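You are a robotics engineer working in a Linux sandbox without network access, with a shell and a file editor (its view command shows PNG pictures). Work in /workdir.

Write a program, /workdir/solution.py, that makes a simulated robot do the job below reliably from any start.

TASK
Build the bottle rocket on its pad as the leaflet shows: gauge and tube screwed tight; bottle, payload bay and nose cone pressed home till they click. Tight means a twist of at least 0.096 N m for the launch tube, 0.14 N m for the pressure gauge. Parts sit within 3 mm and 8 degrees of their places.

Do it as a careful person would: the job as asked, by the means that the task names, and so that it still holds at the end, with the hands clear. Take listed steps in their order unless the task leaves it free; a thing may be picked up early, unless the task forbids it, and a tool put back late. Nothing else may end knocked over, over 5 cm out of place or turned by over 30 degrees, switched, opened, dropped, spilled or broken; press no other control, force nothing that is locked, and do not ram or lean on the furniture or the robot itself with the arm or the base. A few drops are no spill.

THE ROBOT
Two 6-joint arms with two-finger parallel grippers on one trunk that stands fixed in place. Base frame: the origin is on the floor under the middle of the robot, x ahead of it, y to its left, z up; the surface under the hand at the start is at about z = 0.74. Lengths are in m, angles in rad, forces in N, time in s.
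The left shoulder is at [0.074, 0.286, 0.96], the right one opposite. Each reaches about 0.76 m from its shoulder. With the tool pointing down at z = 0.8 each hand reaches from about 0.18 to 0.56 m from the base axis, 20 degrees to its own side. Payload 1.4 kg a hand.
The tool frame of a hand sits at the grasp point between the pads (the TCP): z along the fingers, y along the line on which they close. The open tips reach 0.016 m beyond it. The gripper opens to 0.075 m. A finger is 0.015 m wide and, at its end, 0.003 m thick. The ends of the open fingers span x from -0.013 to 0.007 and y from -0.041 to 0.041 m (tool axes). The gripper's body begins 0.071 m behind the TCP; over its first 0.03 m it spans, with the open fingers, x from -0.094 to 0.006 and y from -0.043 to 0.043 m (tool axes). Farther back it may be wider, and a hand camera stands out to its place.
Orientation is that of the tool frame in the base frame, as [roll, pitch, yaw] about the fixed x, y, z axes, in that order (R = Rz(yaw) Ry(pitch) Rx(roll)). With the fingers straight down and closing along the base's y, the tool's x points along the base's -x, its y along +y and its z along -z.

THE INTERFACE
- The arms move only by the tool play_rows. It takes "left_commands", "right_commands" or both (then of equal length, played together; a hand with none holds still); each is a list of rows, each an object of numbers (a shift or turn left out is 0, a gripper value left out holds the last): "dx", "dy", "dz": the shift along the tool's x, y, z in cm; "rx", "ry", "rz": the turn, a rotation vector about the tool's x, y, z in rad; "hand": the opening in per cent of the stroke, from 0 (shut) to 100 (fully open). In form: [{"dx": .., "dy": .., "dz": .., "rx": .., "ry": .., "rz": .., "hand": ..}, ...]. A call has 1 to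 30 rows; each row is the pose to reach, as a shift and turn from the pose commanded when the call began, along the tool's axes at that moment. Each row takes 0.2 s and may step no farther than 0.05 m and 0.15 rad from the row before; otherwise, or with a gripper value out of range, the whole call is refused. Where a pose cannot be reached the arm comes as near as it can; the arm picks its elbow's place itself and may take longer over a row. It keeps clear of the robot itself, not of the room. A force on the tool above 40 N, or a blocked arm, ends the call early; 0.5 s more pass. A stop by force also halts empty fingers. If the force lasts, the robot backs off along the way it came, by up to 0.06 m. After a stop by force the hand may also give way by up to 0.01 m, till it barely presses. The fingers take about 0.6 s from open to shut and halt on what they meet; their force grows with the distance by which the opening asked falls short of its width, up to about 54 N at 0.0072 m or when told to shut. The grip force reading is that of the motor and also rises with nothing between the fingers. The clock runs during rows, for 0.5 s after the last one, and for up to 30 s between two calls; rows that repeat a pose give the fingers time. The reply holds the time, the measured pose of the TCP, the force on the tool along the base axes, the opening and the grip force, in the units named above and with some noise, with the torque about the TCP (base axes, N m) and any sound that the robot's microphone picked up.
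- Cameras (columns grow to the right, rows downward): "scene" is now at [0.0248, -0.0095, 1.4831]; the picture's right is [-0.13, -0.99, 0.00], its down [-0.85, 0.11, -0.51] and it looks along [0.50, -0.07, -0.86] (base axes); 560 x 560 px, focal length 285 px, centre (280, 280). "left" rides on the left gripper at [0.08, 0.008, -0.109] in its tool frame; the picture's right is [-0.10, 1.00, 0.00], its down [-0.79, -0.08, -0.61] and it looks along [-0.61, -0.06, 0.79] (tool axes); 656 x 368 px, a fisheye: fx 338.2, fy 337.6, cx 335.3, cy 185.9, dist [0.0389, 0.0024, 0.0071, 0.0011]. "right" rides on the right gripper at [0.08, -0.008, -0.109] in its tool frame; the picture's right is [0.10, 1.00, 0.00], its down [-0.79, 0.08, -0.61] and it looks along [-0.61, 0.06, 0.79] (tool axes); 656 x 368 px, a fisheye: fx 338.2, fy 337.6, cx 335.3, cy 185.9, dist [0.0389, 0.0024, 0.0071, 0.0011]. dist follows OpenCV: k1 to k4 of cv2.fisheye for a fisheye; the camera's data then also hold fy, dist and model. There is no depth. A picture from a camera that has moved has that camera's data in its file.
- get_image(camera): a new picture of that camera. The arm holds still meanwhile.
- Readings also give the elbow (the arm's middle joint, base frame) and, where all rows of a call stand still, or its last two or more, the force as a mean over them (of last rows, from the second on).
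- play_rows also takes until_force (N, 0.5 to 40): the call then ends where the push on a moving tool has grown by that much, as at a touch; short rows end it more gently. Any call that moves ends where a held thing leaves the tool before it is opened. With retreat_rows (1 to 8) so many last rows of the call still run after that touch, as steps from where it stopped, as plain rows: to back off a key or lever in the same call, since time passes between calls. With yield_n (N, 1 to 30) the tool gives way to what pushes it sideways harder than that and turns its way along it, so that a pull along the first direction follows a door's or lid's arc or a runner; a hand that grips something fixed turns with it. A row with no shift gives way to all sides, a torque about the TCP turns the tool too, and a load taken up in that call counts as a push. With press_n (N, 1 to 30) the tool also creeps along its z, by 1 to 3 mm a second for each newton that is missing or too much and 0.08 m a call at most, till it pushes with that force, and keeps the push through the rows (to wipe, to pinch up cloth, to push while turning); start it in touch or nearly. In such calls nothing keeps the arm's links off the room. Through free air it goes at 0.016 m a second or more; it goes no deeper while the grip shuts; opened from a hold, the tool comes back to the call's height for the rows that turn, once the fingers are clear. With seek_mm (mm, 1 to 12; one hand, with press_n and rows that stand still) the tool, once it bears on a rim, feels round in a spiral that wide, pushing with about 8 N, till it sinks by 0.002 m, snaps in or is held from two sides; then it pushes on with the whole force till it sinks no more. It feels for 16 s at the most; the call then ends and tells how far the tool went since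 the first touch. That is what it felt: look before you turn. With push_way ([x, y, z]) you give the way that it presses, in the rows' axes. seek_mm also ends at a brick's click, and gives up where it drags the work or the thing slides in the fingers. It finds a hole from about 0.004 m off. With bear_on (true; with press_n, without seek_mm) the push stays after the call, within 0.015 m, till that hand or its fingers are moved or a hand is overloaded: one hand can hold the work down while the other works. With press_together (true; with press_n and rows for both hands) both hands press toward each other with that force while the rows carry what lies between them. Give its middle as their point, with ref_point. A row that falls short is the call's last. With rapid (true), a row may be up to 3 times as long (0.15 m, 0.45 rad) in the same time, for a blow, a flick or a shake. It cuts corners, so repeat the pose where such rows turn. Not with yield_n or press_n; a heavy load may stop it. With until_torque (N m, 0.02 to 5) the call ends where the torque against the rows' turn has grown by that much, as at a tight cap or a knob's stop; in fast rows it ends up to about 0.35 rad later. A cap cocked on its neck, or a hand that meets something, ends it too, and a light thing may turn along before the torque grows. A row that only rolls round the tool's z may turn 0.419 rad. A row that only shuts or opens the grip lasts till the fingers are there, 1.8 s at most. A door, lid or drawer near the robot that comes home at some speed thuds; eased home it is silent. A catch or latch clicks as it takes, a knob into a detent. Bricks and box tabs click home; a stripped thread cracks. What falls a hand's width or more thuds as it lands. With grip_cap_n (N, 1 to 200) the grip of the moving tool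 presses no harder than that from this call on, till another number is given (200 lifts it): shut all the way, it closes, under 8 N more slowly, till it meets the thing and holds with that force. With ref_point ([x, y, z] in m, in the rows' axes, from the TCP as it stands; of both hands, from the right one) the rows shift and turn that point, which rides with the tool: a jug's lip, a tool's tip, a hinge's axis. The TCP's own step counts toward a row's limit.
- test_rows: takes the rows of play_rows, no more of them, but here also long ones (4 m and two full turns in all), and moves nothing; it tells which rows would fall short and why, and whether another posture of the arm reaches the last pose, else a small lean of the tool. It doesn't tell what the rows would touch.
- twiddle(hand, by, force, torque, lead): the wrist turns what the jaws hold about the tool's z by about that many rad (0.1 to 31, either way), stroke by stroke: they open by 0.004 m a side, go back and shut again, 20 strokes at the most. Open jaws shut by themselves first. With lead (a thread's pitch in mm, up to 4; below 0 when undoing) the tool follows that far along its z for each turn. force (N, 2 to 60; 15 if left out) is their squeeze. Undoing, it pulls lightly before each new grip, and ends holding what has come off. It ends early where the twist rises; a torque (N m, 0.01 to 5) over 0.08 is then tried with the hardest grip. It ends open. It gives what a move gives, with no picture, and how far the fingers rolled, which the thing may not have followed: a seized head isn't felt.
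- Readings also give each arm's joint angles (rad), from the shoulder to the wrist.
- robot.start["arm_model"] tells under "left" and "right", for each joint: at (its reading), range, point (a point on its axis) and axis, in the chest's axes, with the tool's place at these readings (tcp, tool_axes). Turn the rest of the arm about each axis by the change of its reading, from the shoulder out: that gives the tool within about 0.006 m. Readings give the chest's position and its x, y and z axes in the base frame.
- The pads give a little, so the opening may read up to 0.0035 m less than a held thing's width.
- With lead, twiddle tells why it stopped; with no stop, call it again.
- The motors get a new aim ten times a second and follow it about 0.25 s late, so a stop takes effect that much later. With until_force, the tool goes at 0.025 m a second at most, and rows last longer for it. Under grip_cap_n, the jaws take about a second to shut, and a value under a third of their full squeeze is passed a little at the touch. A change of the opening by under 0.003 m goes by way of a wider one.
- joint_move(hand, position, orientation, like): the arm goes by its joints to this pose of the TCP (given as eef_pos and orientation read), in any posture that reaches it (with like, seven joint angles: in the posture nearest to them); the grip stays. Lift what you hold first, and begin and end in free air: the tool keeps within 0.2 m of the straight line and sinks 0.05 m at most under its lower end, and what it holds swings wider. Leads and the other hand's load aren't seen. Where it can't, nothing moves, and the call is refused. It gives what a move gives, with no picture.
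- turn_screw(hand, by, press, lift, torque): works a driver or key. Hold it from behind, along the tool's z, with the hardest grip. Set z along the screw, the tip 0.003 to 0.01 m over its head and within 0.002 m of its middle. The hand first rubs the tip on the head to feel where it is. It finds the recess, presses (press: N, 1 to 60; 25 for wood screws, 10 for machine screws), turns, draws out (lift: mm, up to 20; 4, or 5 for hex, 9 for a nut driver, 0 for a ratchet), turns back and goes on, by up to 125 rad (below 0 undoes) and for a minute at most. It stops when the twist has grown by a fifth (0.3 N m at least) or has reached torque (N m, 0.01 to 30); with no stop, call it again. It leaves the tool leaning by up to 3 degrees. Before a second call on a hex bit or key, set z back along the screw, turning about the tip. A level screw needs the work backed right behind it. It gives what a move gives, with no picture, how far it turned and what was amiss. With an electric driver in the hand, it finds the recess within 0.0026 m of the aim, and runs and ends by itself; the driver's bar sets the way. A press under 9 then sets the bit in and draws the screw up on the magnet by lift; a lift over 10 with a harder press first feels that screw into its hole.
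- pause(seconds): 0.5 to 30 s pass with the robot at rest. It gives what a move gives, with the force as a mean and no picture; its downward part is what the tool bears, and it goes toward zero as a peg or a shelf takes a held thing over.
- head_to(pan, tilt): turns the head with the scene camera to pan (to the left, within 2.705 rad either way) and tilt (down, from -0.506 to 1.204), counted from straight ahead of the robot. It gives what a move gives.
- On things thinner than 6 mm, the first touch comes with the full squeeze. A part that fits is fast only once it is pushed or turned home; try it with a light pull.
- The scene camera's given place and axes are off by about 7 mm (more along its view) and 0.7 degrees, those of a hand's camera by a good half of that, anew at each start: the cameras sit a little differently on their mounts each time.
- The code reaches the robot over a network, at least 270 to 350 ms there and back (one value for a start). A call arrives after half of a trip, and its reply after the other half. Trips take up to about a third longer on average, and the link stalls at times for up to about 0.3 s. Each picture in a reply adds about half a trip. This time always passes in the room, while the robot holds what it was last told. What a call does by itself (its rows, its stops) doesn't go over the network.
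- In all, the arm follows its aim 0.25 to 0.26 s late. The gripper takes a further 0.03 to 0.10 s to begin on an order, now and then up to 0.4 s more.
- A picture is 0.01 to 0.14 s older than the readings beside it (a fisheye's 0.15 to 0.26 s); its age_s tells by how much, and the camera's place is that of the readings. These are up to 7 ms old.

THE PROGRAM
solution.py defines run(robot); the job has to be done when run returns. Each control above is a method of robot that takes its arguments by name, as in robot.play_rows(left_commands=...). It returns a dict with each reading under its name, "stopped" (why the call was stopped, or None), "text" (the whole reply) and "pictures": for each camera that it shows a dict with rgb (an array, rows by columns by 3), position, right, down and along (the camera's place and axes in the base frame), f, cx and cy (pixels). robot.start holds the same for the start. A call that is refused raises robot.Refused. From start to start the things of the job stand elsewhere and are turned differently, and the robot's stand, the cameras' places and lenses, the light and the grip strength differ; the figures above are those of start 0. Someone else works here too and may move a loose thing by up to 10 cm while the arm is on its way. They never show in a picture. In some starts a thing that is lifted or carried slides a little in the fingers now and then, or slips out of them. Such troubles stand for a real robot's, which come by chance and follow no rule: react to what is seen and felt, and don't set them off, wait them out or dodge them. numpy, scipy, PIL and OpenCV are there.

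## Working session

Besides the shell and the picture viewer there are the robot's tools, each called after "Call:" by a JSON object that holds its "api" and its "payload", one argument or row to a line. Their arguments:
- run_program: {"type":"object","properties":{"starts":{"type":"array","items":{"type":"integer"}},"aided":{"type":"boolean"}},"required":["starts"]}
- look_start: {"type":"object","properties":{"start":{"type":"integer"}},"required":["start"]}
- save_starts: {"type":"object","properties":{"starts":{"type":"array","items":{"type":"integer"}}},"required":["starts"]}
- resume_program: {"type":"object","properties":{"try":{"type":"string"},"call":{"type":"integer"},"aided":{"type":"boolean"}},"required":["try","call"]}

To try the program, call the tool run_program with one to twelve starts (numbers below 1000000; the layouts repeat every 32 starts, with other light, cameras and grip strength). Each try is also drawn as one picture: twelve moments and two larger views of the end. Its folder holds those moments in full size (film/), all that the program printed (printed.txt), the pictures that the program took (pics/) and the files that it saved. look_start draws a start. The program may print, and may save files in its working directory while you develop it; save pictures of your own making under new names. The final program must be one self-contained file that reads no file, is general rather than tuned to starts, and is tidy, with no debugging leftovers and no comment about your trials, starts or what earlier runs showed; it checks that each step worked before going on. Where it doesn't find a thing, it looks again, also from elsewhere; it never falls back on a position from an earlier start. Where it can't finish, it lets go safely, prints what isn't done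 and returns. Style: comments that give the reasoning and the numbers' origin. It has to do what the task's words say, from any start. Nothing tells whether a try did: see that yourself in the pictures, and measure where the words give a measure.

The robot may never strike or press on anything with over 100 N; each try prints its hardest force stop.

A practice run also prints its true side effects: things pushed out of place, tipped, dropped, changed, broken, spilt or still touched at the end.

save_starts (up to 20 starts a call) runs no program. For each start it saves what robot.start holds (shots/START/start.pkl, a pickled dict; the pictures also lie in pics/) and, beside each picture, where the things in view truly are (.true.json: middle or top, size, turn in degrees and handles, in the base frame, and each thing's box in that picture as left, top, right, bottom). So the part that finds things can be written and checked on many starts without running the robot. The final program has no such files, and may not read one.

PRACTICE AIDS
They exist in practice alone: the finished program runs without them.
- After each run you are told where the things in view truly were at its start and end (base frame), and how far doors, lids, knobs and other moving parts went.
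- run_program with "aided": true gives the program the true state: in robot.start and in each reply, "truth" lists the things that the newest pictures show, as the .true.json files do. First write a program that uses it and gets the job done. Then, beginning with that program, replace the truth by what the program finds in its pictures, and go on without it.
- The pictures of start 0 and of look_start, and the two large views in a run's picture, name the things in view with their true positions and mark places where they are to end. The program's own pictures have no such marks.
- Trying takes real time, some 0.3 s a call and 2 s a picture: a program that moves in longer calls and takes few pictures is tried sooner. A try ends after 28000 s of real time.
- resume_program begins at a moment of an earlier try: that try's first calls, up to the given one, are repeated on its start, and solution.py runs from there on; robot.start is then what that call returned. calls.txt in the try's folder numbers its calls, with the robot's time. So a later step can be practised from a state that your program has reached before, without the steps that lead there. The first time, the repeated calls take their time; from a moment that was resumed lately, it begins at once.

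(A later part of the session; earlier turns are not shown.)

```bash
cd /workdir && cat src/j_plan.py
```

```text
# ---------------------------------------------------------------------------
# Choosing grips, and routes for a thing that one grip can't take all the way
# ---------------------------------------------------------------------------

@dataclass
class Grip:
    pose: np.ndarray    # the tool in the thing's frame
    point: np.ndarray   # the middle between the pads, in the thing's frame
    width: float        # the opening that is read when the thing is held
    opening: float      # the opening with which the fingers pass over it
    back: float         # how far the tool draws back along its z to be clear of it
    cost: float


# Where each kind is best held, in mm: the point's x and height, the way that the tool leans
# (degrees), how far toward the fingertips the point lies from the TCP, the least height of the tips
# (they stay over the table and over the rim of what the part sinks into), the part's width there,
# and the lean that suits best.
HOLDS = dict(
    gauge=[(0, 22, 0, 5, 9, 40, 10)],
    tube=[(0, 80, 0, 3, 60, 20, 10)],
    seal=[(0, 4, 0, 12, 0.5, 33, 10)],
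    collar=[(0, 40, 0, 3, 20, 48, 15)],
    can=[(0, 52, 45, 4, 30, 61, 20)],
    fin=[(30, 42, 180, 3, 20, 4, 30), (38, 34, 180, 6, 20, 4, -10), (27, 40, 0, 3, 20, 4, -40)],
    bottle=[(0, 115, 0, 3, 80, 52, 30)],
    bay=[(0, 14, 0, 5, 3, 60, 15)],
    ballast=[(0, 13.5, 0, 12.5, 10.3, 43, 10)],
    chute=[(0, 22, 0, 5, 9, 27, 15)],
    nose=[(0, 36, 0, 8, 12, 59, 20)])
# Other places by which a part can be held if it has fallen or is hard to get at: the point's x and
# height, the axes of a tool that would come straight down there, and the width.
ODD_HOLDS = dict(
    gauge=[(0, z, DOWN, width) for z, width in ((17, 40), (25, 40), (6, 23))],
    tube=[(0, z, DOWN, 20) for z in (25, 47, 75)],
    seal=[(0, z, DOWN, 33) for z in (3, 5)],
    collar=[(0, z, DOWN, 48) for z in (12, 26, 41)],
    can=[(0, z, rot_z(45 * DEG) @ DOWN, 61) for z in (9, 31, 55)],
    fin=[(22, 30, DOWN, 4), (42, 18, DOWN, 4), (27.5, 8, rot_z(TURN / 4) @ DOWN, 55),
         (27.5, 16, rot_z(TURN / 4) @ DOWN, 55), (6, 32, rot_x(TURN / 4), 64)],
    bottle=[(0, z, DOWN, 52) for z in (72, 95, 120)],
    bay=[(0, z, DOWN, width) for z, width in ((6, 60), (19, 60), (29, 52))],
    ballast=[(0, z, DOWN, 43) for z in (4, 9, 14)],
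    chute=[(0, z, DOWN, 27) for z in (8, 17, 26)],
    nose=[(0, z, DOWN, 59) for z in (10, 26, 42)])
# The squeeze in N: gentle for what is hollow or soft, hard for the thin tube that has to be screwed.
SQUEEZE = dict(gauge=20, tube=45, seal=4, collar=10, can=15, fin=20, bottle=12, bay=20, ballast=20,
               chute=10, nose=15)


def tried_grip(kind, pose, point, width, spare, cost):
    """A list with that grip, if the hand then touches the thing with its pads alone."""
    shape = SHAPES[kind]
    balls = placed(pose, hand_balls(min(width + 3, 1.1 * width) * MM))
    back = np.clip(0.028 - carry(inv(pose), shape.corners)[:, 2].min(), 0.04, 0.085)
    # The pads give by about 1 mm, and the bottle a little itself. The seal is squeezed by 1.9 mm:
    # at 0.44 N a mm that holds it, yet leaves it round enough to pass over the tube.
    read = width - dict(bottle=3, seal=1.9, fin=0.4, tube=2).get(kind, 0.8)
    grip = Grip(pose, point, read * MM, min((width + spare) * MM, STROKE), back, cost)
    return [grip] if (shape.distance(balls[:, :3]) - balls[:, 3]).min() > 0 else []


@functools.cache
def good_grips(kind):
    grips = []
    tips = np.array([(x, 0, FINGER[0, 0]) for x in FINGER[0, 1:3]]) * MM
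    for (x, z, facing, depth, lowest, width, best), tilt in itertools.product(HOLDS[kind], range(-40, 71, 10)):
        # A shallow grip is taken nearer to the corner of the tips that hangs lowest.
        within = np.array([4 * math.sin(tilt * DEG) * (depth > 10), 0, depth]) * MM
        point = np.array([x, 0, z]) * MM
        pose = frame(point, pointing(facing * DEG, tilt * DEG)) @ frame(-within)
        pose[2, 3] += max(0, lowest * MM - carry(pose, tips)[:, 2].min())
        grips += tried_grip(kind, pose, point, width, 16, min(0.5 * ((tilt - best) / 40) ** 2, 1.5))
    return grips


@functools.cache
def odd_grips(kind):
    """Grips from all sides, out to the very tips; a round part holds even a little short of its middle."""
    grips = []
    for (x, z, axes, width), tilt in itertools.product(ODD_HOLDS[kind], range(-175, 181, 5)):
        pads = [(0, 4, 0), (0, 9, 0.3), (0, 12.5, 0.8), (4, 13, 1.2), (-3.5, 13, 1.2)]
        if kind != 'fin' and 30 < tilt < 70:
            pads += [(aside, 15 + 0.08 * width, 3) for aside in (-4, 0)]
        point = np.array([x, 0, z]) * MM
        off_centre = norm(point - SHAPES[kind].centre) / 0.04
        for aside, depth, cost in pads * (tilt % 15 == 0 or 40 < tilt < 60):
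            pose = frame(point, axes @ rot_y(tilt * DEG)) @ frame([-aside * MM, 0, -depth * MM])
            grips += tried_grip(kind, pose, point, width, 9, 1.5 + cost + off_centre)
    return grips


def likenesses(kind):
    """The turns about its own axis that make no difference to a thing."""
    return np.arange(0, TURN, dict(fin=TURN, can=TURN / 4).get(kind, SPIN_STEP))


SPIN_STEP = 10 * DEG
LIFT = 0.03         # takes any part out of its holder


@dataclass
class Fit:
    """How a part goes onto its base. Heights are those of its foot over its seat, in m."""
    mouth: float        # where the close fit begins
    clear: float        # where it is above everything
    play: float         # how far off it may be at the mouth and still go in
    rests: float = 0    # where the hand leaves off lowering it
    push: float = 3     # the force, in N, with which it is pressed down there
    shove: float = 4    # the force with which it is helped on if it sticks before that
    snaps: bool = False


SET_DOWN, INTO_RACK = Fit(0.011, 0.004, 0.004, push=1), Fit(0.009, 0.009, 0.0015, push=1)
HOVER = 0.018


@dataclass
class Station:
    """A pose in which a thing is taken or left, and what that costs with each arm and grip."""
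    pose: np.ndarray
    cost: np.ndarray    # by arm and grip
    spin: np.ndarray    # by arm and grip: the best turn of the thing about its own axis
    base: Thing = None  # what it rests on there
    fit: Fit = None
    giver: Arm = None   # for a station in the air: the arm that hands the thing to the other
    turn: float = 0     # how far the base has to be turned first


class Router:
    """Plans how one thing gets from where it is to where it belongs."""

    def __init__(self, world, thing, held_by=None, odd=False):
        """held_by is the grip in which the thing is now. With odd, odd grips may be used to take it."""
        self.world, self.thing, self.in_hand = world, thing, bool(held_by)
        extra = []
        if held_by:
            extra = [dataclasses.replace(held_by, pose=inv(thing.local), cost=0)]
        elif odd:
            self.grips = odd_grips(thing.kind)
            costs = self.source().cost + [grip.cost for grip in self.grips]
            best = {}       # for each arm and each way of the tool
            for arm, i in zip(*np.unravel_index(np.argsort(costs, None)[:np.isfinite(costs).sum()], costs.shape)):
                best.setdefault((arm, *self.grips[i].pose[:3, 1:3].ravel().round(2)), i)
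            extra = [self.grips[i] for i in set(best.values())]
        self.grips = good_grips(thing.kind) + extra

    def costs(self, poses, rise):
        """What it costs each arm to hold the thing at some poses with each grip, to draw back from
        there, and to lift it. The cost grows from 0 as a joint nears its end or the hand an obstacle."""
        grips = self.grips
        tools = poses[..., None, :, :] @ np.array([grip.pose for grip in grips])
        back = tools @ frame([[0, 0, -grip.back] for grip in grips])
        gaps = np.broadcast_to([grip.opening for grip in grips], tools.shape[:-2])
        costs = np.full((2, *gaps.shape), np.inf)
        for arm, cost in zip(self.world.arms, costs):
            space = Space(self.world, arm, [self.thing], other_arm=False)
            q = arm.solve(np.array([tools, back, shifted(tools, rise * UP)]))
            # Near a straight elbow, a few mm more of reach take a great deal of its range.
            margin = np.minimum(slack(q), 0.5 * (q[..., 2] - 0.45)).min(0)
            able = (margin > 0.02) & (tools[..., 2, 2] < 0.5)
            if able.any():
                q = q[:, able]
                room = np.min([space.clearance(k, gaps[able], grazing=True) for k in q], 0)
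                cost[able] = (np.where(room > 0.001, (np.maximum(0.012 - room, 0) / 0.007) ** 2, np.inf)
                              + (np.maximum(0.3 - margin[able], 0) / 0.2) ** 2
                              + 0.3 * (q[0, :, 4] - TURN / 4) ** 2 + 0.08 * q[0, :, 5] ** 2)
        # After a setback the costs are shaken up, so that the same thing is not tried over and over.
        setbacks = self.world.setbacks
        return costs + max(setbacks - 1, 0) * np.random.default_rng(setbacks).random(costs.shape)

    def station(self, pose, base=None, fit=SET_DOWN, spins=None, to_turn=False):
        """With to_turn, the hand should be able to go on clockwise from there."""
        spins = likenesses(self.thing.kind) if spins is None else spins
        costs = self.costs(spun(pose, spins), max(LIFT, fit.clear + HOVER))
        if to_turn:
            easy = costs < costs.min((0, 1, 2)) + 3
            run = np.cumprod([np.roll(easy, k, 1) for k in range(1, 16)], 0).sum(0) * SPIN_STEP
            costs += 1.5 / (run + 0.3)
        return Station(pose, costs.min(1), spins[costs.argmin(1)], base, fit)

    def source(self):
        pose = self.thing.pose()
        if self.in_hand:
            cost = np.full((2, len(self.grips)), np.inf)
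            cost[self.world.arms.index(self.thing.parent), -1] = 0
            return Station(pose, cost, cost)
        return self.station(pose)

    def spots(self):
        """Some free places on the table, well within the area in which things have stood."""
        world, thing = self.world, self.thing
        hull = ConvexHull(np.array(world.footprint)).equations
        points = grid(np.subtract(*AREA), (np.array(AREA[1]) / 0.01).astype(int), 0.02).reshape(-1, 2)
        points = points[(points @ hull[:, :2].T + hull[:, 2]).max(1) < 0]
        points = np.c_[points, np.full(len(points), TABLE)]
        solids = Space(world, world.arms[0], [thing]).solids
        room = np.min([shape.distance(carry(T, points + z * UP))
                       for T, shape in solids for z in (0.01, 0.06)], 0)
        spots = []
        for i in np.argsort(-np.minimum(room, 0.09) + 0.02 * points[:, 0]):
            if room[i] > thing.shape.high[0] + 0.02 and all(norm(points[i] - p) > 0.055 for p in spots):
                spots.append(points[i])
        return spots[:24]

    def relays(self):
        """Ever more places where the thing might be set down for a new grip."""
        world, kind = self.world, self.thing.kind
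        yield []
        if kind == 'fin':
            rack = world.parts['rack']
            taken = [fin.place() for fin in world.fins if fin.known() and fin.parent not in world.arms]
            yield [self.station(T, rack, INTO_RACK) for T in rack.pose() @ np.array(RACK_SLOTS)
                   if all(norm(T[:3, 3] - p) > 0.02 for p in taken)]
        spots, step = self.spots(), dict(fin=45, can=30).get(kind, 360)
        spins = likenesses(kind)[::1 if step < 360 else 2]
        yield [self.station(frame(p, rot_z(yaw * DEG)), spins=spins)
               for p in spots for yaw in range(0, 90 if kind == 'can' else 360, step)]
        arms = np.arange(2)[:, None] + np.zeros(len(self.grips))
        yield [Station(None, np.where(arms == i, HANDOVER_COST, np.inf), arms * 0, giver=arm)
               for i, arm in enumerate(world.arms)]

    def route(self, goals):
        """The first leg of the cheapest route to one of some stations."""
        stations = [self.source(), *goals]
        for more in self.relays():
            stations += more
            leg = self.first_leg(stations, len(goals))
            if leg.cost < 2 * LEG_COST + 1.5:
                return leg
        while leg.end and leg.end.giver:
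            leg.meeting = self.meeting(leg.arm, leg.grip, leg.then)
            if leg.meeting:
                break
            leg.end.cost[self.world.arms.index(leg.arm), [grip is leg.grip for grip in self.grips]] = np.inf
            leg = self.first_leg(stations, len(goals))
        return leg

    def first_leg(self, stations, goals):
        """Of the cheapest route from the first station to one of the next so many."""
        price = np.array([grip.cost / 2 for grip in self.grips])
        only_good = np.where(np.arange(len(price)) < len(good_grips(self.thing.kind)), 0, np.inf)
        arrive = np.float32([station.cost + price for station in stations])
        leave = np.float32([np.where(self.world.arms[0] is s.giver, [[np.inf], [0]], [[0], [np.inf]]) + price
                            if s.giver else s.cost + price for s in stations])
        leave[1:] += only_good
        legs = np.array([(arrive + cost).min((1, 2)) for cost in leave]) + LEG_COST
        legs[1:1 + goals] = np.inf
        total, before = dijkstra(np.where(legs < np.inf, legs, 0), indices=0, return_predecessors=True)
        stops = [1 + total[1:1 + goals].argmin()]
        if total[stops[0]] == np.inf:
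            return Leg(np.inf)
        while before[stops[0]]:
            stops.insert(0, before[stops[0]])
        at = np.unravel_index((leave[0] + arrive[stops[0]]).argmin(), leave[0].shape)
        end, then, goal = (stations[stop] for stop in (stops[0], stops[:2][-1], stops[-1]))
        return Leg(total[stops[-1]], self.world.arms[at[0]], self.grips[at[1]], stations[0].spin[at],
                   end, end.spin[at], then, goal)

    def meeting(self, giver, held_by, then):
        """How an arm can hand the thing to the other, for the way on to a station: the pose of the
        giver's tool, and the taker's grip with its turn about the thing's axis. None if it can't."""
        taker = self.world.arms[self.world.arms[0] is giver]
        theirs = placed(held_by.pose, hand_balls(np.array([held_by.width, held_by.opening])))
        theirs = np.vstack([*theirs, theirs[1] - [*held_by.pose[:3, 2] * 0.02, 0]])
        takes = []
        for grip, onward in zip(good_grips(self.thing.kind), then.cost[self.world.arms.index(taker)]):
            for spin in likenesses(self.thing.kind)[::3 if self.thing.kind != 'can' else 1] if onward < np.inf else ():
                pose = spun(np.eye(4), spin) @ grip.pose
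                own = np.vstack([placed(pose @ frame([0, 0, -back]), hand_balls(gap))
                                 for back, gap in ((0, grip.width), (0, grip.opening), (0.02, grip.opening))])
                room = room_between(own, theirs)
                if room > 0.002:
                    takes.append((grip, spin, inv(held_by.pose) @ pose,
                                  grip.cost + onward + (max(0.012 - room, 0) / 0.007) ** 2))
        if not takes:
            return None
        tools = np.array([frame(place, pointing(-giver.side * yaw * DEG, tilt * DEG) @ rot_z(roll * DEG))
                          for place in MEETING_PLACES for yaw in (20, 45, 70, 95) for tilt in (15, 40, 65, 90)
                          for roll in range(-120, 121, 30)])
        q = giver.solve(tools)
        tools, q = tools[slack(q) > 0.15], q[slack(q) > 0.15]
        meets = tools[:, None] @ np.array([take[2] for take in takes])
        r = taker.solve(np.array([meets, meets @ frame([0, 0, -0.08])]))
        margin = np.minimum(slack(r).min(0), slack(q)[:, None])
        costs = (np.where(margin > 0.1, (np.maximum(0.5 - margin, 0) / 0.3) ** 2, np.inf)
                 + [take[3] for take in takes] + 5 * tools[:, None, 2, 3])
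        spaces = [Space(self.world, arm, [self.thing], other_arm=False) for arm in (giver, taker)]
        for i, j in zip(*np.unravel_index(np.argsort(costs, None)[:min(np.isfinite(costs).sum(), 300)], costs.shape)):
            links = link_balls(giver.chain(q[i])[0]), link_balls(taker.chain(r[0, i, j])[0])
            hands = placed(tools[i], BODY_BALLS), placed(meets[i, j], BODY_BALLS)
            if min(spaces[0].clearance(q[i:i + 1], STROKE).min(), spaces[1].clearance(r[:, i, j], STROKE).min(),
                   room_between(np.vstack([links[0], hands[0]]), links[1]),
                   room_between(links[0], hands[1])) > 0.02:
                return tools[i], *takes[j][:2]
        return None

    def swing(self, angle):
        """How best to take hold of the thing to turn it about its axis: the arm, the grip, the turn
        of the thing at which to begin, and how much of angle is done in one stroke."""
        thing, step = self.thing, math.copysign(SPIN_STEP, angle)
        around = np.arange(0, TURN, SPIN_STEP)
        costs = self.costs(spun(thing.pose(), around), 0)
        starts = np.rint(likenesses(thing.kind) / SPIN_STEP).astype(int)
        count = min(math.ceil(angle / step), 18)
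        ahead = costs[:, (starts + np.arange(count + 1)[:, None] * int(np.sign(angle))) % len(around)]
        # What rides on the thing turns with the hand, so it need only be missed at the start.
        riders = self.world.group(thing)[1:]
        for (i, start), (j, grip) in itertools.product(enumerate(starts), enumerate(self.grips * bool(riders))):
            balls = placed(spun(thing.pose(), around[start]) @ grip.pose, hand_balls(grip.opening))
            room = min((r.shape.distance(carry(inv(r.pose()), balls[:, :3])) - balls[:, 3]).min() for r in riders)
            ahead[:, :, i, j] += np.inf if room < 0.001 else (max(0.008 - room, 0) / 0.005) ** 2
        done = np.minimum(np.arange(1, count + 1) * SPIN_STEP, abs(angle))
        worst = np.maximum.accumulate(ahead, 1)[:, 1:]
        total = worst + [grip.cost for grip in self.grips] + (1.5 * min(abs(angle), 3) / done)[:, None, None]
        a, n, i, j = np.unravel_index(total.argmin(), total.shape)
        if total[a, n, i, j] == np.inf:
            raise Trouble(f'no way to turn the {thing.kind}')
        return self.world.arms[a], self.grips[j], around[starts[i]], math.copysign(done[n], angle)


@dataclass
class Leg:
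    cost: float             # of the whole route
    arm: Arm = None
    grip: Grip = None
    taken_at: float = 0     # the turn about the thing's own axis with which the grip is taken
    end: Station = None
    left_at: float = 0      # the same where it is left
    then: Station = None    # the station after that
    goal: Station = None
    meeting: tuple = None   # if the leg ends in the air: see Router.meeting()


LEG_COST, HANDOVER_COST = 2.5, 1.5
MEETING_PLACES = [(x, y, z) for x in (0.33, 0.42) for y in (-0.1, 0.1) for z in (0.93, 1.06)]
```

```bash
cd /workdir && cat src/l_hands.py
```

```text
# ---------------------------------------------------------------------------
# Taking, lowering, turning and letting go
# ---------------------------------------------------------------------------

@dataclass
class Seat:
    """The place that a thing is to take: at local on a base, or in the room if there is none."""
    thing: Thing
    base: Thing
    local: np.ndarray
    fit: Fit
    aside: np.ndarray = 0       # where it is being tried, counted from where it seems to be
    asked: float = 0            # the height to which it has last been sent

    def pose(self):
        return self.base.pose() @ self.local if self.base else self.local

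    def there(self):
        """The thing's pose, counted from the seat."""
        return inv(self.pose()) @ self.thing.pose()

    def height(self):
        return self.there()[2, 3]

    def tool(self, height):
        """Where the tool is when the thing that it holds is so high over the seat."""
        return shifted(self.pose() @ frame(height * UP), self.aside) @ inv(self.thing.local)

    def haunts(self):
        """Poses on the base in which a thing that is missed may turn up: home, or caught on the mouth."""
        return [shifted(self.local, height * UP) for height in (0, self.fit.mouth) if self.base]

    def guesses(self):
        """Offsets at which to try the thing: a sunflower spiral, whose points lie evenly a play apart."""
        return [0.75 * self.fit.play * math.sqrt(k) * level(2.4 * k) for k in range(12)]


class Hands(Scout):
    def __init__(self, robot):
        super().__init__(robot)
        self.grip = None    # the grip that was taken last
        for thing in self.parts['tube'], *self.world.fins:
            thing.seat = Seat(thing, thing.parent, thing.local, INTO_RACK)

    def held(self):
        return next((thing for thing in self.world.things if thing.parent in self.arms), None)

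    @staticmethod
    def holds(arm, grip):
        """Whether the fingers have stopped where the thing's width should stop them."""
        return abs(arm.gap - grip.width) < min(0.003, 0.6 * grip.width)

    def take(self, thing, arm, grip, spin):
        """Close the hand on a thing. It is looked at on the way, as it may have been moved."""
        planned = thing.pose()

        def aim(back, up=0):
            return shifted(spun(thing.pose(), spin) @ grip.pose @ frame([0, 0, -back]), up * UP)

        # Fingers that stand on the table can't be steered, so the hand is brought in line above it.
        balls = placed(aim(0), hand_balls(grip.opening))
        over = max(self.world.ground(thing.place()) + 0.0045 - (balls[:, 2] - balls[:, 3]).min(), 0)
        arm.opening = grip.opening
        self.travel(arm, aim(grip.back))
        for back in (grip.back, 0):
            self.look(arm, thing)
            if thing.parent not in self.arms and self.world.scores.get(thing, 1) < (0.1 if thing.parent else 0.2):
                self.doubt(thing)
                raise Trouble(f'the {thing.kind} is not where it was')
            if norm(offset(planned, thing.pose()) / six(15, 15, 15, 20, 20, 20)) > 1:
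                raise Trouble(f'the {thing.kind} has moved')
            if back:
                arm.settle(aim(back), 0.002, 0.004, 2)
                arm.line(aim(0.012, over))
                arm.trim(aim(0.012, over))
            arm.settle(aim(0, over), pace=0.004)
        if over > 0.001:
            arm.line(aim(0, -over / 2), 0.004)
        self.shut(thing, arm, grip, spin)

    def doubt(self, thing):
        """Have a thing sought anew, unless it is in a hand or part of the rocket."""
        if thing.known() and thing.parent not in self.arms and not thing.built:
            self.world.lose(thing)

    def shut(self, thing, arm, grip, spin):
        # The rubber seal has to stay round, so the fingers stop as soon as they hold it.
        arm.grip(grip.width if thing.kind == 'seal' else 0, SQUEEZE[thing.kind])
        note(f'gap {arm.gap * 1e3:.1f}') #DEV
        thing.touched = True
        if not self.holds(arm, grip):
            self.release(arm, grip)
            self.doubt(thing)
            raise Trouble(f'the {thing.kind} is not well between the fingers')
        # The pads centre the thing between them and square it to their faces.
        seen, meant = inv(arm.tool) @ spun(thing.pose(), spin), inv(grip.pose)
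        point = carry(meant, grip.point)
        local = shifted(swung(meant, point, rot_y(offset(meant, seen)[4])),
                        (carry(seen, grip.point) - point) * [1, 0, 1])
        for rider in self.world.things:
            if rider.parent is thing:
                rider.local = frame(R=rot_z(-spin)) @ rider.local
        thing.put(arm, local, six(1, 0.4, 1, 0.7, 2, 0.7), point)
        self.grip = grip

    @staticmethod
    def release(arm, grip):
        arm.grip(grip.opening)
        arm.line(arm.tool @ frame([0, 0, -grip.back]), 0.012)

    def hand_over(self, thing, tool, grip, spin):
        """Hold a thing out at a pose of the tool, and take it from there with the other hand."""
        giver, held_by = thing.parent, self.grip
        self.travel(giver, tool)
        self.watch(thing)
        self.take(thing, self.other(giver), grip, spin)
        self.release(giver, held_by)
        self.park(giver)
        self.watch(thing)

    def watch(self, thing, base=None):
        """Look at a held thing, and at its base. It may have slid up or down the pads, or tipped."""
        arm, grip, before = thing.parent, self.grip, thing.local
        gone = not self.holds(arm, grip)
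        if not gone:
            up = arm.tool[2, :3]
            thing.blur(six(0.2, 0.1, 0.6, 0.1, 0.7, 0.1), carry(thing.local, grip.point),
                       rot_y(math.atan2(up[0], up[2])))
            self.look_closely(thing, *[base] * bool(base))
            # The fingers don't close on the seal's going, so only the pictures tell of that.
            slid = norm(carry(grip.pose @ thing.local, grip.point) - grip.point)
            gone = thing.kind == 'seal' and (self.world.scores.get(thing, 1) < 0.13 or slid > 0.01)
        if gone:
            self.world.lose(thing)
            self.release(arm, grip)
            raise Trouble(f'the {thing.kind} is no longer between the fingers')
        if base and self.world.scores.get(base, 1) < UNSEEN:
            if self.world.scores.get(self.parts['pad'], 1) < SEEN:
                self.doubt(self.parts['pad'])
            raise Trouble(f'the {base.kind} is not where it was')
        if base and (self.world.scores.get(thing, 1) < 0.1 or norm(offset(before, thing.local)[3:]) > 10 * DEG):
            raise Trouble(f'the {thing.kind} does not sit in the hand as it did')

    def lift(self, thing, height=LIFT):
        """Lift a held thing; if it is still on its seat, then until it is clear of that."""
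        arm, seat = thing.parent, thing.seat
        if seat and norm(seat.there()[:2, 3]) < 0.025:
            height = max(height, seat.fit.clear + HOVER - seat.height())
        arm.line(shifted(arm.tool, (height + 2 * SAG) * UP), 0.01)
        self.watch(thing)

    def lower(self, seat):
        """Bring a held thing over its seat and down into it. Where it meets a rim, it is lifted
        off and tried a little to one side: the joints stick too much for it to be rubbed in."""
        thing, fit, arm = seat.thing, seat.fit, seat.thing.parent
        arm.heard = ''
        self.travel(arm, seat.tool(fit.clear + HOVER))
        self.watch(thing, seat.base)
        thing.seat = seat
        for seat.asked in np.linspace(fit.clear + 0.012, min(fit.mouth, fit.clear) + 0.008,
                                      2 + int(abs(fit.clear - fit.mouth) / 0.02)):
            arm.line(seat.tool(seat.asked))
            arm.trim(seat.tool(seat.asked), 0.7)
        if seat.base:
            down = (fit.rests - seat.height()) * UP
            self.lend_an_eye(arm, thing, [down, down - self.grip.back * arm.tool[:3, 2], 0.02 * UP])
        for seat.aside in seat.guesses():
            if seat.base:
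                self.align(seat)
            sunk = self.sink(seat)
            if seat.base and seat.base.built:
                seat.base.blur(six(0.7, 0.7, 0.2, 0.3, 0.3, 4))     # rubbing may have dragged it round
            if sunk or not seat.base:
                return
            # On turning back, the joints' friction swallows some 8 mm of the command.
            arm.line(seat.tool(fit.mouth + 0.02), 0.01)
            seat.asked = fit.mouth + 0.009
            arm.line(seat.tool(seat.asked))
            # Meeting the rim may have pushed it askew.
            thing.blur(six(1, 0.1, 1.5, 0.3, 4, 0.3), carry(thing.local, self.grip.point))
        raise Trouble(f'the {thing.kind} does not go in')

    @staticmethod
    def creep(seat, step, share):
        """Send the hand a step lower than before, so that no joint turns back. Returns by how much the
        thing's foot misses the seat's axis; a share of that is made up for from then on."""
        thing, arm = seat.thing, seat.thing.parent
        seat.asked -= step
        arm.line(seat.tool(seat.asked), 0.006)
        aim = seat.tool(seat.height())
        arm.trim(aim, share * np.array([1, 1, 0, 0.5, 0.5, 0.5]), thing.place())
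        note(f'  to {seat.asked * 1e3:.1f} h {seat.height() * 1e3:.1f} off', (thing.place() - (aim @ thing.local)[:3, 3])[:2] * 1e3, offset(aim, arm.tool)[3:] / DEG, 'F', arm.force, arm.heard) #DEV
        return norm((aim @ thing.local)[:2, 3] - thing.place()[:2])

    def align(self, seat):
        """Steer the thing's foot to about 3 mm over the mouth."""
        fit = seat.fit
        for i in range(8):
            if i in (0, 2):
                self.watch(seat.thing, seat.base)
            miss = self.creep(seat, np.clip(0.5 * (seat.height() - fit.mouth - 0.004), 0.0003, 0.004), 0.7)
            over = seat.height() - fit.mouth
            if i > 1 and (over < 0.0005 or over < 0.007 and miss < max(0.5 * fit.play, 0.0008)):
                break
        note(f'aligned {seat.thing.kind} in {i} aside', seat.aside * 1e3, 'miss %.1f' % (miss * 1e3), 'h %.1f' % (seat.height() * 1e3)) #DEV

    def sink(self, seat):
        """Lower the thing while it follows, then press it. Returns whether it has gone all the way."""
        thing, fit, arm = seat.thing, seat.fit, seat.thing.parent
        behind, stuck = 0, False
        while seat.height() > fit.rests + 0.001 and not stuck:
            # Each step lands some 0.5 mm to one side, so short ones give a close fit several chances.
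            before = seat.height()
            step = min(2.5 * fit.play, 0.004) if abs(before - fit.mouth) < 0.004 else 0.008 if before < fit.mouth else 0.004
            step = min(step, before - fit.rests + 0.001)
            if self.creep(seat, step, 0.5 * (before > fit.mouth - 0.001)) > 0.0045 and seat.base:
                return False        # it is sliding down the outside
            # In free air, too, the hand stops up to 3 mm short of a step or beyond it.
            went = before - seat.height()
            behind = max(behind + step - went, 0)
            stuck = behind > 0.0055 and went < 0.4 * step
        if seat.height() > max(fit.mouth - 0.003, fit.rests + 0.003):
            return False
        for _ in range(10):
            before = seat.height()
            force = fit.push if before < fit.rests + 0.002 else fit.shove
            if force:
                arm.press(seat.tool(before), thing.place(), force)
                note(f'  press h {seat.height() * 1e3:.1f} off', offset(seat.tool(seat.height()), arm.tool) / six(*[1] * 6), 'F', arm.force, arm.heard) #DEV
            if seat.height() > before - 0.0015:
                break
        return self.click_home(seat) if fit.snaps else not fit.shove or seat.height() < fit.rests + 0.004

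    def click_home(self, seat):
        """Press a part ever harder until it has clicked and is down. Returns whether it is.

        A pull would tell nothing: the rocket stands loose on its tube and would come along."""
        thing, arm = seat.thing, seat.thing.parent
        for force in (11, 16, 22):
            if seat.height() > 0.012 or 'snap' in arm.heard and seat.height() < 0.0015:
                break
            arm.press(seat.tool(seat.height()), thing.place(), force)
            note(f'  click {force} h {seat.height() * 1e3:.1f} F', arm.force, arm.heard) #DEV
        return seat.height() < (0.006 if 'snap' in arm.heard else 0.002)

    def let_go(self, seat):
        """Open the hand, draw it back, and see where the thing has come to rest."""
        arm = seat.thing.parent
        arm.ease()
        self.leave(seat)
        self.draw_back(arm, seat.thing)

    def draw_back(self, arm, thing):
        arm.line(arm.tool @ frame([0, 0, -self.grip.back]), 0.012)
        self.look_closely(thing)

    def leave(self, seat):
        """Open the hand. The thing is taken to stay upright over its seat, turned as it was held."""
        there = seat.there()
        seat.thing.parent.grip(self.grip.opening)
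        if seat.base:
            shift, sigma = np.clip(there[2, 3], 0, 0.006) / 2 * UP, six(0.8, 0.8, 4, 1.5, 1.5, 1.5)
        else:
            shift, sigma = seat.local[:3, :3] @ there[:3, 3] * [1, 1, 0], six(2, 2, 0.1, 0, 0, 2)
        seat.thing.put(seat.base, spun(shifted(seat.local, shift), heading(there[:3, 0])), sigma)

    @staticmethod
    def arc(arm, start, axis, angle, sink=0.0):
        """The joint readings that swing the tool from start about the z of axis, sinking on the way."""
        shares = np.linspace(0, 1, int(abs(angle) / 0.05) + 2)[1:]
        return arm.reach([shifted(swung(start, axis[:3, 3], rot(axis[:3, 2] * angle * k)), -sink * k * UP)
                          for k in shares])

    @staticmethod
    def turned(start, end, about):
        """The turn about the upright from one pose to another; it is taken to be near about."""
        return wrap(heading((end @ inv(start))[:3, 0]) - about) + about
```

```bash
cd /workdir && cat src/m_job.py dev.py mess.py
```

```text
# ---------------------------------------------------------------------------
# The job
# ---------------------------------------------------------------------------

# The leaflet's steps: the part, its base, the height of its seat over the base's foot, and its fit.
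STEPS = [('gauge', 'stud', 0, Fit(0.0115, 0.0115, 0.0015, rests=0.006)),
         ('tube', 'socket', 0.004, Fit(0.016, 0.016, 0.0015, rests=0.006)),
         ('seal', 'tube', 0.016, Fit(0.079, 0.079, 0.001, rests=0.07, push=0, shove=0)),
         ('collar', 'tube', -0.004, Fit(0.028, 0.099, 0.0012)),
         ('can', 'collar', 0.038, Fit(0.008, 0.061, 0.0012)),
         *[('fin', 'can', 0, Fit(0.0443, 0.052, 0.0006, push=0, shove=3))] * 4,
         ('bottle', 'tube', 0.024, Fit(0.071, 0.073, 0.001, push=7, snaps=True)),
         ('bay', 'bottle', 0.117, Fit(0.022, 0.022, 0.001, push=7, snaps=True)),
         ('ballast', 'bay', 0.0245, Fit(0.008, 0.008, 0.0015, push=1)),
         ('chute', 'ballast', 0.013, Fit(0.005, 0.007, 0.0015, push=1)),
         ('nose', 'bay', 0.024, Fit(0.0086, 0.0475, 0.001, push=7, snaps=True))]
LATE_PARTS = ('bottle', 'bay', 'ballast', 'chute', 'nose')
PITCH = 0.002
THREADS = dict(gauge=0.4, tube=0.28)
ANY_TURN = np.arange(0, TURN, SPIN_STEP)


class Job(Hands):
    def __init__(self, robot):
        super().__init__(robot)
        self.turning = None     # the seat of a part that is being turned on its base

    def work(self):
        self.survey()
        self.persist(self.look_ahead)
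        for number, step in enumerate(STEPS):
            if done(self, number, step[0]): continue #DEV
            mark(self) #DEV
            self.persist(self.add, *step)
            if step[0] == 'fin' and not self.free_rails():
                self.persist(self.square_fins)
        for arm in self.arms:
            self.park(arm)

    def persist(self, task, *arguments):
        for self.world.setbacks in range(10):
            try:
                return task(*arguments)
            except Trouble as trouble:
                note('TROUBLE', trouble) #DEV
                last = trouble
                with contextlib.suppress(Trouble):
                    self.recover()
        raise last

    def recover(self):
        """Get the hands free of whatever went wrong."""
        thing, turning, self.turning = self.held(), self.turning, None
        if thing and turning:
            self.let_go(turning)
        elif thing:
            thing.parent.ease()
            self.lift(thing, 0)

    def add(self, kind, base_kind, height, fit):
        """Fetch a part and fit it."""
        base, held = self.parts[base_kind], self.held()
        if held and (held.kind != kind or self.world.setbacks % 3 == 2):    # a new grip may do better
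            self.set_aside(held)
        thing = self.held() or self.parts.get(kind) or self.next_fin()
        note(f'=== {kind}') #DEV
        if kind == 'seal' and thing.seat and thing.seat.base is base and not thing.found:
            self.comb(thing.seat)
        self.seek(thing)
        if thing.parent is base:    # from an attempt that was broken off
            if kind in THREADS and thing.seat.height() < fit.rests + 0.004:
                return self.screw(thing.seat)
            if kind not in THREADS and self.shows_home(thing.seat):
                return self.confirm(thing.seat)

        def goals(router):
            if kind == 'fin':
                return ([router.station(base.pose() @ rail, base, fit) for rail in self.free_rails()]
                        + ([] if router.in_hand else self.turned_rails(router, fit)))
            return [router.station(base.pose() @ frame(height * UP), base, fit, ANY_TURN, kind in THREADS)]

        seat = self.bring(thing, goals)
        if kind in THREADS:
            return self.screw(seat)
        arm = thing.parent
        self.let_go(seat)
        self.confirm(seat, fit.snaps and 'snap' in arm.heard)

    def bring(self, thing, goals):
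        """Take a thing to one of the stations that goals(router) gives, by way of other places if
        need be, and lower it there. Returns its seat; it is still held."""
        for _ in range(14):
            self.seek(self.parts['pad'])
            self.seek(thing)
            leg = self.next_leg(thing, goals)
            if leg.cost == np.inf:
                self.make_room(thing)
                continue
            note(f'leg {leg.cost:.1f} {leg.arm.name} tilt {math.degrees(math.acos(-leg.grip.pose[2, 2])):.0f}', 'goal' if leg.end is leg.goal else 'air' if leg.meeting else leg.end.pose[:3, 3] * 100) #DEV
            if leg.goal.turn:
                self.rotate_can(leg.goal.turn)
            elif thing.parent not in self.arms:
                self.take(thing, leg.arm, leg.grip, leg.taken_at)
                self.lift(thing)
            elif leg.meeting:
                self.hand_over(thing, *leg.meeting)
            else:
                base, pose = leg.end.base, spun(leg.end.pose, leg.left_at)
                seat = Seat(thing, base, inv(base.pose()) @ pose if base else pose, leg.end.fit)
                self.lower(seat)
                if leg.end is leg.goal:
                    return seat
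                self.let_go(seat)
        raise Trouble(f'the {thing.kind} has been set down time and again')

    def next_leg(self, thing, goals):
        """Plan a thing's route. Odd grips are thought of only if the good ones won't do well."""
        router = Router(self.world, thing, self.grip if thing.parent in self.arms else None)
        leg = router.route(goals(router))
        if router.in_hand or leg.cost < 5 * LEG_COST:
            return leg
        router = Router(self.world, thing, odd=True)
        return min(leg, router.route(goals(router)), key=lambda leg: leg.cost)

    def loose_parts(self):
        return [t for t in self.world.things if t.found and t.parent is None and t.kind not in FURNITURE]

    def can_take(self, thing):
        return any(Router(self.world, thing, odd=odd).source().cost.min() < 8 for odd in (False, True))

    def make_room(self, thing):
        """Set aside a part that keeps the hands from a thing."""
        for other in sorted(self.loose_parts(), key=lambda t: norm(t.place() - thing.place()))[:5]:
            if other is not thing and not self.held():
                other.found = False
                helps = self.can_take(thing)
                other.found = True
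                if helps and not self.can_take(thing) and self.can_take(other):
                    return self.set_aside(other)
        raise Trouble(f'no way to bring the {thing.kind} to its place')

    def look_ahead(self):
        """Set aside the parts that the finished rocket would shut in."""
        rocket = self.parts['rocket']
        for thing in filter(None, [self.held(), *self.loose_parts()]):
            rocket.found = True
            shut_in = thing.kind in LATE_PARTS and not self.can_take(thing)
            rocket.found = False
            if thing.parent in self.arms or shut_in and self.can_take(thing):
                self.set_aside(thing)

    def set_aside(self, thing):
        """Put a part well clear of the rocket, of the robot, and of the ways to the farthest parts."""
        note(f'=== aside {thing.kind}') #DEV
        avoid = [np.linspace(self.parts['socket'].place(), (0.15, 0, TABLE), 9)]
        avoid += [np.linspace(shoulder(np.sign(t.place()[1])), t.place(), 20)[8:]
                  for t in self.loose_parts() if t is not thing and t.place()[0] > 0.62]

        def goals(router):
            stations = [station for more in router.relays() for station in more if not station.giver]
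            for station in stations:
                apart = norm((np.vstack(avoid) - station.pose[:3, 3])[:, :2]).min()
                station.cost += 0 if station.base else (max(0.2 - apart, 0) / 0.03) ** 2
            return stations

        self.let_go(self.bring(thing, goals))

    def shows_home(self, seat):
        """Whether the last look found a thing in its seat: within the task's 3 mm, and upright."""
        there = seat.there()
        note(f'home? {seat.thing.kind}', there[:3, 3] * 1e3, 'lean %.1f' % (lean(there) / DEG), 'score %.2f' % self.world.scores.get(seat.thing, np.nan)) #DEV
        return self.world.scores.get(seat.thing, 0) > 0.13 and abs(there[2, 3]) < 0.003 and lean(there) < 6 * DEG

    def confirm(self, seat, felt=False):
        """Count a part as built if it has been felt to be fast in its seat, or shows there.
        If it doesn't at once, each hand in turn goes to have a better look."""
        thing, lookouts = seat.thing, list(self.arms)
        while not (self.shows_home(seat) or felt):
            if not lookouts:
                self.doubt(thing)
                raise Trouble(f'the {thing.kind} does not sit in its place')
            self.lend_an_eye(lookouts.pop(), thing, [])
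            self.look_closely(thing)
        thing.put(seat.base, spun(seat.local, heading(seat.there()[:3, 0])), six(0.4, 0.4, 0.6, 0.4, 0.4, 1))
        thing.built = True

    def comb(self, seat):
        """Run the fingers down both sides of the tube, in case the seal hangs askew on it."""
        note('=== comb') #DEV
        router = Router(self.world, seat.thing)
        station = router.station(seat.pose() @ frame(0.015 * UP), seat.base, seat.fit)
        costs = station.cost + [grip.cost for grip in router.grips]
        i, j = np.unravel_index(costs.argmin(), costs.shape)
        arm, grip = self.arms[i], router.grips[j]

        def aim(height):
            return spun(seat.pose() @ frame(height * UP), station.spin[i, j]) @ grip.pose

        arm.opening = 0.025     # between the tube's 20 mm and the seal's 33
        self.travel(arm, aim(seat.fit.clear + 0.03))
        self.look(arm, seat.base)
        arm.settle(aim(seat.fit.clear + 0.012))
        arm.follow(arm.reach([aim(height) for height in np.linspace(seat.fit.clear, 0.015, 8)]), 0.005, until_force=12)
        self.release(arm, grip)

    def screw(self, seat):
        """Turn a part clockwise, stroke by stroke, until two strokes running find it tight."""
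        thing = seat.thing
        note(f'=== screw {thing.kind}') #DEV
        if thing.parent in self.arms:
            self.turning = seat
            self.park(self.other(thing.parent))
            self.stroke(seat, self.room_to_turn(thing))
            self.turning = None
            self.let_go(seat)
            mark(self) #DEV
        arm, grip, spin, angle = Router(self.world, thing).swing(-TURN)
        self.turning = seat
        self.take(thing, arm, grip, spin)
        total, was_tight = 0, False
        while True:
            went, tight = self.stroke(seat, angle)
            total -= went
            note(f'total {total / TURN:.2f}') #DEV
            self.leave(seat)
            if tight and was_tight or total > 5 * TURN:
                break
            was_tight = tight
            arm.follow(self.arc(arm, thing.pose() @ grip.pose, thing.pose(), -went), 0.02)
            self.look(arm, thing)
            note('height %.1f' % (1e3 * seat.height())) #DEV
            arm.settle(spun(thing.pose(), -went) @ grip.pose)
            self.shut(thing, arm, grip, -went)
        self.turning = None
        self.draw_back(arm, thing)
        if not tight:
            raise Trouble(f'the {thing.kind} does not get tight')
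        self.confirm(seat, total > 1.2 * TURN)

    def stroke(self, seat, angle):
        """Turn a held part by up to angle. Returns how far it went, and whether it is tight."""
        arm, axis = seat.thing.parent, seat.base.pose()
        start = shifted(arm.tool, -0.003 * UP)
        free = arm.follow(self.arc(arm, start, axis, angle, -angle / TURN * PITCH), 0.012, until_torque=0.15)
        went = stop = self.turned(start, arm.tool, angle / 2)
        note(f'stroke {went:.2f} of {angle:.2f} M', (arm.moment * 100), 'F', arm.force, 'lag %.0f' % (arm.roll_lag() * 1e3)) #DEV
        if free:
            return went, False
        arm.lead[3:] = 0
        aim, upright = went, -arm.tool[2, 2]
        while aim > max(angle - 0.1, stop - 0.7):
            aim -= 0.05 if arm.roll_lag() < 0.015 else 0.025
            arm.line(shifted(swung(start, axis[:3, 3], rot_z(aim)), aim / TURN * PITCH * UP))
            went = self.turned(start, arm.tool, angle / 2)
            note(f'  step {aim:.3f} {went:.3f} M', (arm.moment * 100), 'F', arm.force, 'lag %.0f' % (arm.roll_lag() * 1e3)) #DEV
            if arm.roll_lag() > 0.01 + 0.09 * THREADS[seat.thing.kind] * upright:
                return went, True
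        return went, False

    def room_to_turn(self, thing):
        router = Router(self.world, thing, self.grip)
        costs = router.costs(spun(thing.pose(), -np.arange(1, 19) * SPIN_STEP), 0)[self.arms.index(thing.parent), :, -1]
        return -SPIN_STEP * max(np.cumprod(costs < costs[0] + 2.5).sum(), 1)

    def free_rails(self):
        taken = [fin.local[:3, 3] for fin in self.world.fins if fin.built]
        return [rail for rail in RAILS if all(norm(rail[:3, 3] - p) > 0.02 for p in taken)]

    def next_fin(self):
        """One that has gone astray, else the nearest: its slot is then free for passing on the far ones."""
        return min((fin for fin in self.world.fins if not fin.built),
                   key=lambda fin: fin.place()[0] * (fin.known() and fin.parent is not self.parts['can']))

    def turned_rails(self, router, fit):
        """The stations that a fin could go to if the can, which is loose, were turned first."""
        can, rails = self.parts['can'], self.free_rails()
        saved, options = can.local, []
        askew = heading((inv(self.parts['pad'].pose()) @ can.pose())[:3, 0])
        for facing in np.arange(0, TURN, 15 * DEG) - askew:
            turn, rail = min(((wrap(facing - heading(rail[:3, 0])), rail) for rail in rails), key=lambda p: abs(p[0]))
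            can.local = spun(saved, turn)
            station = router.station(can.pose() @ rail, can, fit)
            station.cost += 1 + 0.2 * abs(turn) + 0.3 * (abs(wrap(askew + turn, TURN / 4)) > 0.1)
            station.turn = turn * (abs(turn) > 0.1)
            options.append(station)
        can.local = saved
        return options

    def rotate_can(self, angle):
        can, collar = self.parts['can'], self.parts['collar']
        seat = Seat(can, collar, frame(0.038 * UP), None)
        note(f'turn can {angle / DEG:.0f}') #DEV
        while abs(angle) > 1.5 * DEG:
            arm, grip, spin, part = Router(self.world, can).swing(angle)
            self.turning = seat
            self.take(can, arm, grip, spin)
            start = arm.tool
            arm.follow(self.arc(arm, start, collar.pose(), part), 0.012)
            arm.settle(swung(start, collar.place(), rot_z(part)))
            angle -= self.turned(start, arm.tool, part)
            self.turning = None
            self.let_go(seat)
            self.confirm(seat)

    def square_fins(self):
        for _ in range(3):
            askew = wrap(heading((inv(self.parts['pad'].pose()) @ self.parts['can'].pose())[:3, 0]), TURN / 4)
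            note(f'askew {askew / DEG:.1f}') #DEV
            if abs(askew) < 2 * DEG:
                return
            self.rotate_can(-askew)


def run(robot):
    Job(robot).work()


# ------------------------------- development only -------------------------------
import pickle, time, os, sys, traceback
np.set_printoptions(precision=1, suppress=True, linewidth=220)
NAMES={'launch pad':'pad','neck seal':'seal','release collar':'collar','fin can':'can','rocket fin':'fin','ballast weight':'ballast','rolled parachute':'chute','launch tube':'tube','rocket bottle':'bottle','payload bay':'bay','nose cone':'nose','pressure gauge':'gauge','fin holder':'rack','bottle holder':'stand'}
def snapshot(w):
    M=w.state.members; d=[]
    for m in M:
        e={k:v for k,v in m.__dict__.items() if k not in('state','parent','shape','robot','fingers','camera','at','seat')}
        if hasattr(m,'parent'): e['parent']=M.index(m.parent) if m.parent else None
        d.append(e)
    return dict(members=d,P=np.float32(w.state.P),colours={M.index(k):v for k,v in w.table_colours.items()},footprint=w.footprint)
def restore(w,s):
    M=w.state.members; w.state.P=np.float64(s['P']); w.table_colours={M[k]:v for k,v in s['colours'].items()}; w.footprint=s['footprint']
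    if len(s['members'])<len(M): w.state.P=np.pad(w.state.P,(0,6))
    for m,e in zip(M,s['members']):
        m.__dict__.update(e)
        if isinstance(m,Thing) and 'touched' not in e: m.touched=False
        if 'parent' in e: m.parent=None if e['parent'] is None else M[e['parent']]
class Tap:
    def __init__(s,robot,n=0): s.robot=robot; s.start=robot.start; s.Refused=robot.Refused; s.n=n; s.truth=None; s.moves=open('moves.pkl','wb'); s.clock=0
    def __getattr__(s,k):
        def call(**kw):
            if s.n>LIMIT or time.time()-T0>60*MINUTES: raise Enough
            r=getattr(s.robot,k)(**kw); s.n+=1; s.clock=r.get('clock',s.clock)
            if k=='get_image': s.truth=r.get('truth')
            if r.get('stopped') or r.get('heard') or 'out of reach' in r['text']:
                extra=[l for l in r['text'].split('\n') if not l.startswith(('clock','left_','right_','chest','head','truth','left joints','right joints','stops so far'))]
                note('  >>',' '.join(extra)[:230])
            return r
        return call
TAP=None; RESUME=None; STOP=None
BRIEF=[]; LOG=None; LIMIT=1300; T0=time.time(); MINUTES=45
class Enough(BaseException): pass
def note(*a):
    if LOG is None: return
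    s=' '.join(map(str,a)); print(f'[{TAP.n}]',s,file=LOG,flush=True)
    if s.startswith('aligned') and BRIEF: BRIEF[-1]+='+'
    if s.startswith(('===','turn can','askew')): BRIEF.append(f"{TAP.n} {s.replace('=== ','').split(' [')[0]}")
    if s.startswith('TROUBLE'): BRIEF.append(f'{TAP.n} !{s[8:75]}')
_study=World.study
def study(w,picture,camera,focus=(),widely=False):
    if TAP is None: return _study(w,picture,camera,focus,widely)
    pickle.dump(dict(n=TAP.n,world=snapshot(w),pic={k:v for k,v in picture.items() if k!='rgb'},camera=w.state.members.index(camera),focus=[w.state.members.index(t) for t in focus],search=widely,truth=TAP.truth,grip=JOB.grip and JOB.grip.__dict__),LOOKS); LOOKS.flush()
    t=time.process_time(); had=[x for x in w.things if x.found]; v=_study(w,picture,camera,focus,widely); CPU[0]+=time.process_time()-t
    s=f"look {'scene' if camera is w.head_camera else camera.parent.name[0]}"
    for x in w.things:
        if x in focus or x.found!=(x in had):
            s+=f" | {x.kind}{'' if x.found else ' LOST'} {w.scores.get(x,np.nan):.2f}"
            c=[t for t in TAP.truth or [] if NAMES.get(t['name'])==x.kind]
            if c and x.known():
                p=x.middle()+(x.pose()[:3,0]*.01 if x.kind=='pad' else 0); t=min(c,key=lambda t:norm(p-t['centre'])); e=(p-t['centre'])*1e3
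                if x.kind in('pad','rack','stand'): e[2]=0
                s+=f" e{e} t{lean(x.pose())/DEG:.0f}/{t['tilt']}"
    if '|' in s: note(s)
    return v
World.study=study
_play=Arm.play
def play(a,commands,**o):
    r=_play(a,commands,**o)
    if TAP: pickle.dump(dict(n=TAP.n,arm=a.name,rows=len(commands),cmd=commands[-1],read=a.reading,tool=a.tool,q=a.q,lead=a.lead,force=a.force,moment=a.moment,gap=a.gap,opt=o,stopped=a.stopped),TAP.moves); TAP.moves.flush()
    return r
Arm.play=play
def mark(job):
    if TAP: pickle.dump(dict(n=TAP.n,world=snapshot(job.world),grip=job.grip and job.grip.__dict__),MARKS); MARKS.flush(); note('mark')
def done(job,number,kind): return number-5<4-len(job.free_rails()) if kind=='fin' else job.parts[kind].built
def loadall(fn):
    f=open(fn,'rb'); out=[]
    while True:
        try: out.append(pickle.load(f))
        except EOFError: return out
CPU=[0]
def run(robot):
    global TAP,LOOKS,MARKS,JOB,LOG
    LOG=open('log.txt','w')
    LOOKS=open('looks.pkl','wb'); MARKS=open('marks.pkl','wb'); TAP=Tap(robot,RESUME[1] if RESUME else 0); start=robot.start
    if RESUME:
        import glob
        TAP.start=dict(start,pictures=pickle.load(open('/workdir/shots/0/start.pkl','rb'))['pictures'])
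    JOB=job=Job(TAP)
    if RESUME:
        m=[m for m in loadall(f'/workdir/runs/{RESUME[0]}/marks.pkl') if m['n']==RESUME[1]][-1]; restore(job.world,m['world']); job.survey=lambda:None; job.grip=m['grip'] and Grip(**m['grip'])
    try: (STOP or Job.work)(job)
    except (Trouble,Enough) as e: BRIEF.append('END '+repr(e)); traceback.print_exc(file=LOG)
    except Exception: BRIEF.append(traceback.format_exc()[-500:])
    B=[b for i,b in enumerate(BRIEF) if b.split(' ',1)[-1] not in [x.split(' ',1)[-1] for x in BRIEF[max(0,i-2):i]] or 'fin' in b]
    LOG.flush(); print('; '.join(B)[-1300:],f'| cpu {time.process_time():.0f} real {(time.time()-T0)/60:.0f} min')

def STOP(job):
    job.survey(); w=job.world; rng=np.random.default_rng(int(abs(job.parts['pad'].place()[0]*200)))
    things=[job.parts[k] for k in ('gauge','tube','collar','can','bottle','bay','ballast','chute','nose')]+[min(w.fins,key=lambda f:f.place()[0])]
    def drop(thing):
        job.seek(thing)
        if thing.parent not in job.arms:
            r=Router(w,thing); s=r.source(); c=s.cost+[g.cost for g in r.grips]; i,j=np.unravel_index(c.argmin(),c.shape)
            if c.min()>20: return
            job.take(thing,job.arms[i],r.grips[j],s.spin[i,j]); job.lift(thing)
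        arm=thing.parent; spots=Router(w,thing).spots()[:6]; space=Space(w,arm,loaded=True,other_arm=False)
        tilt=rng.choice([20,50,80,110])*DEG
        for k in range(3000):
            R=rot(level(rng.random()*TURN)*tilt*(1-k/4000))@rot_z(rng.random()*TURN)
            P=frame(spots[rng.integers(len(spots))]+rng.uniform(.07,.12)*UP,R)@frame(-thing.shape.centre); T=P@inv(thing.local); q=arm.solve(np.array([T,shifted(T,.05*UP)]))
            if slack(q).min()>.15 and space.clearance(q,STROKE).min()>.02: break
        else: raise Trouble('no pose')
        job.travel(arm,T); note(f'=== drop {thing.kind} {lean(P)/DEG:.0f}'); w.lose(thing); arm.grip(STROKE); arm.line(shifted(T,.05*UP))
        with contextlib.suppress(Trouble): job.seek(thing)
        c=[t for t in TAP.truth or [] if NAMES.get(t['name'])==thing.kind]
        if thing.known() and c:
            t=min(c,key=lambda t:norm(thing.middle()-t['centre'])); note(f"=== got {lean(thing.pose())/DEG:.0f}/{t['tilt']} e{norm(thing.middle()-t['centre'])*1e3:.0f}",w.merits)
    for thing in things:
        for _ in range(3):
            try: drop(thing); break
            except Trouble as e:
                note('TROUBLE',e)
                with contextlib.suppress(Trouble): job.recover()
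    job.look_from_above()
    for arm,post in itertools.product(job.arms,SURVEY):
        with contextlib.suppress(Trouble): job.travel(arm,job.post(arm,*post)); job.look(arm)
    for arm in job.arms: job.park(arm)
    mark(job)
```

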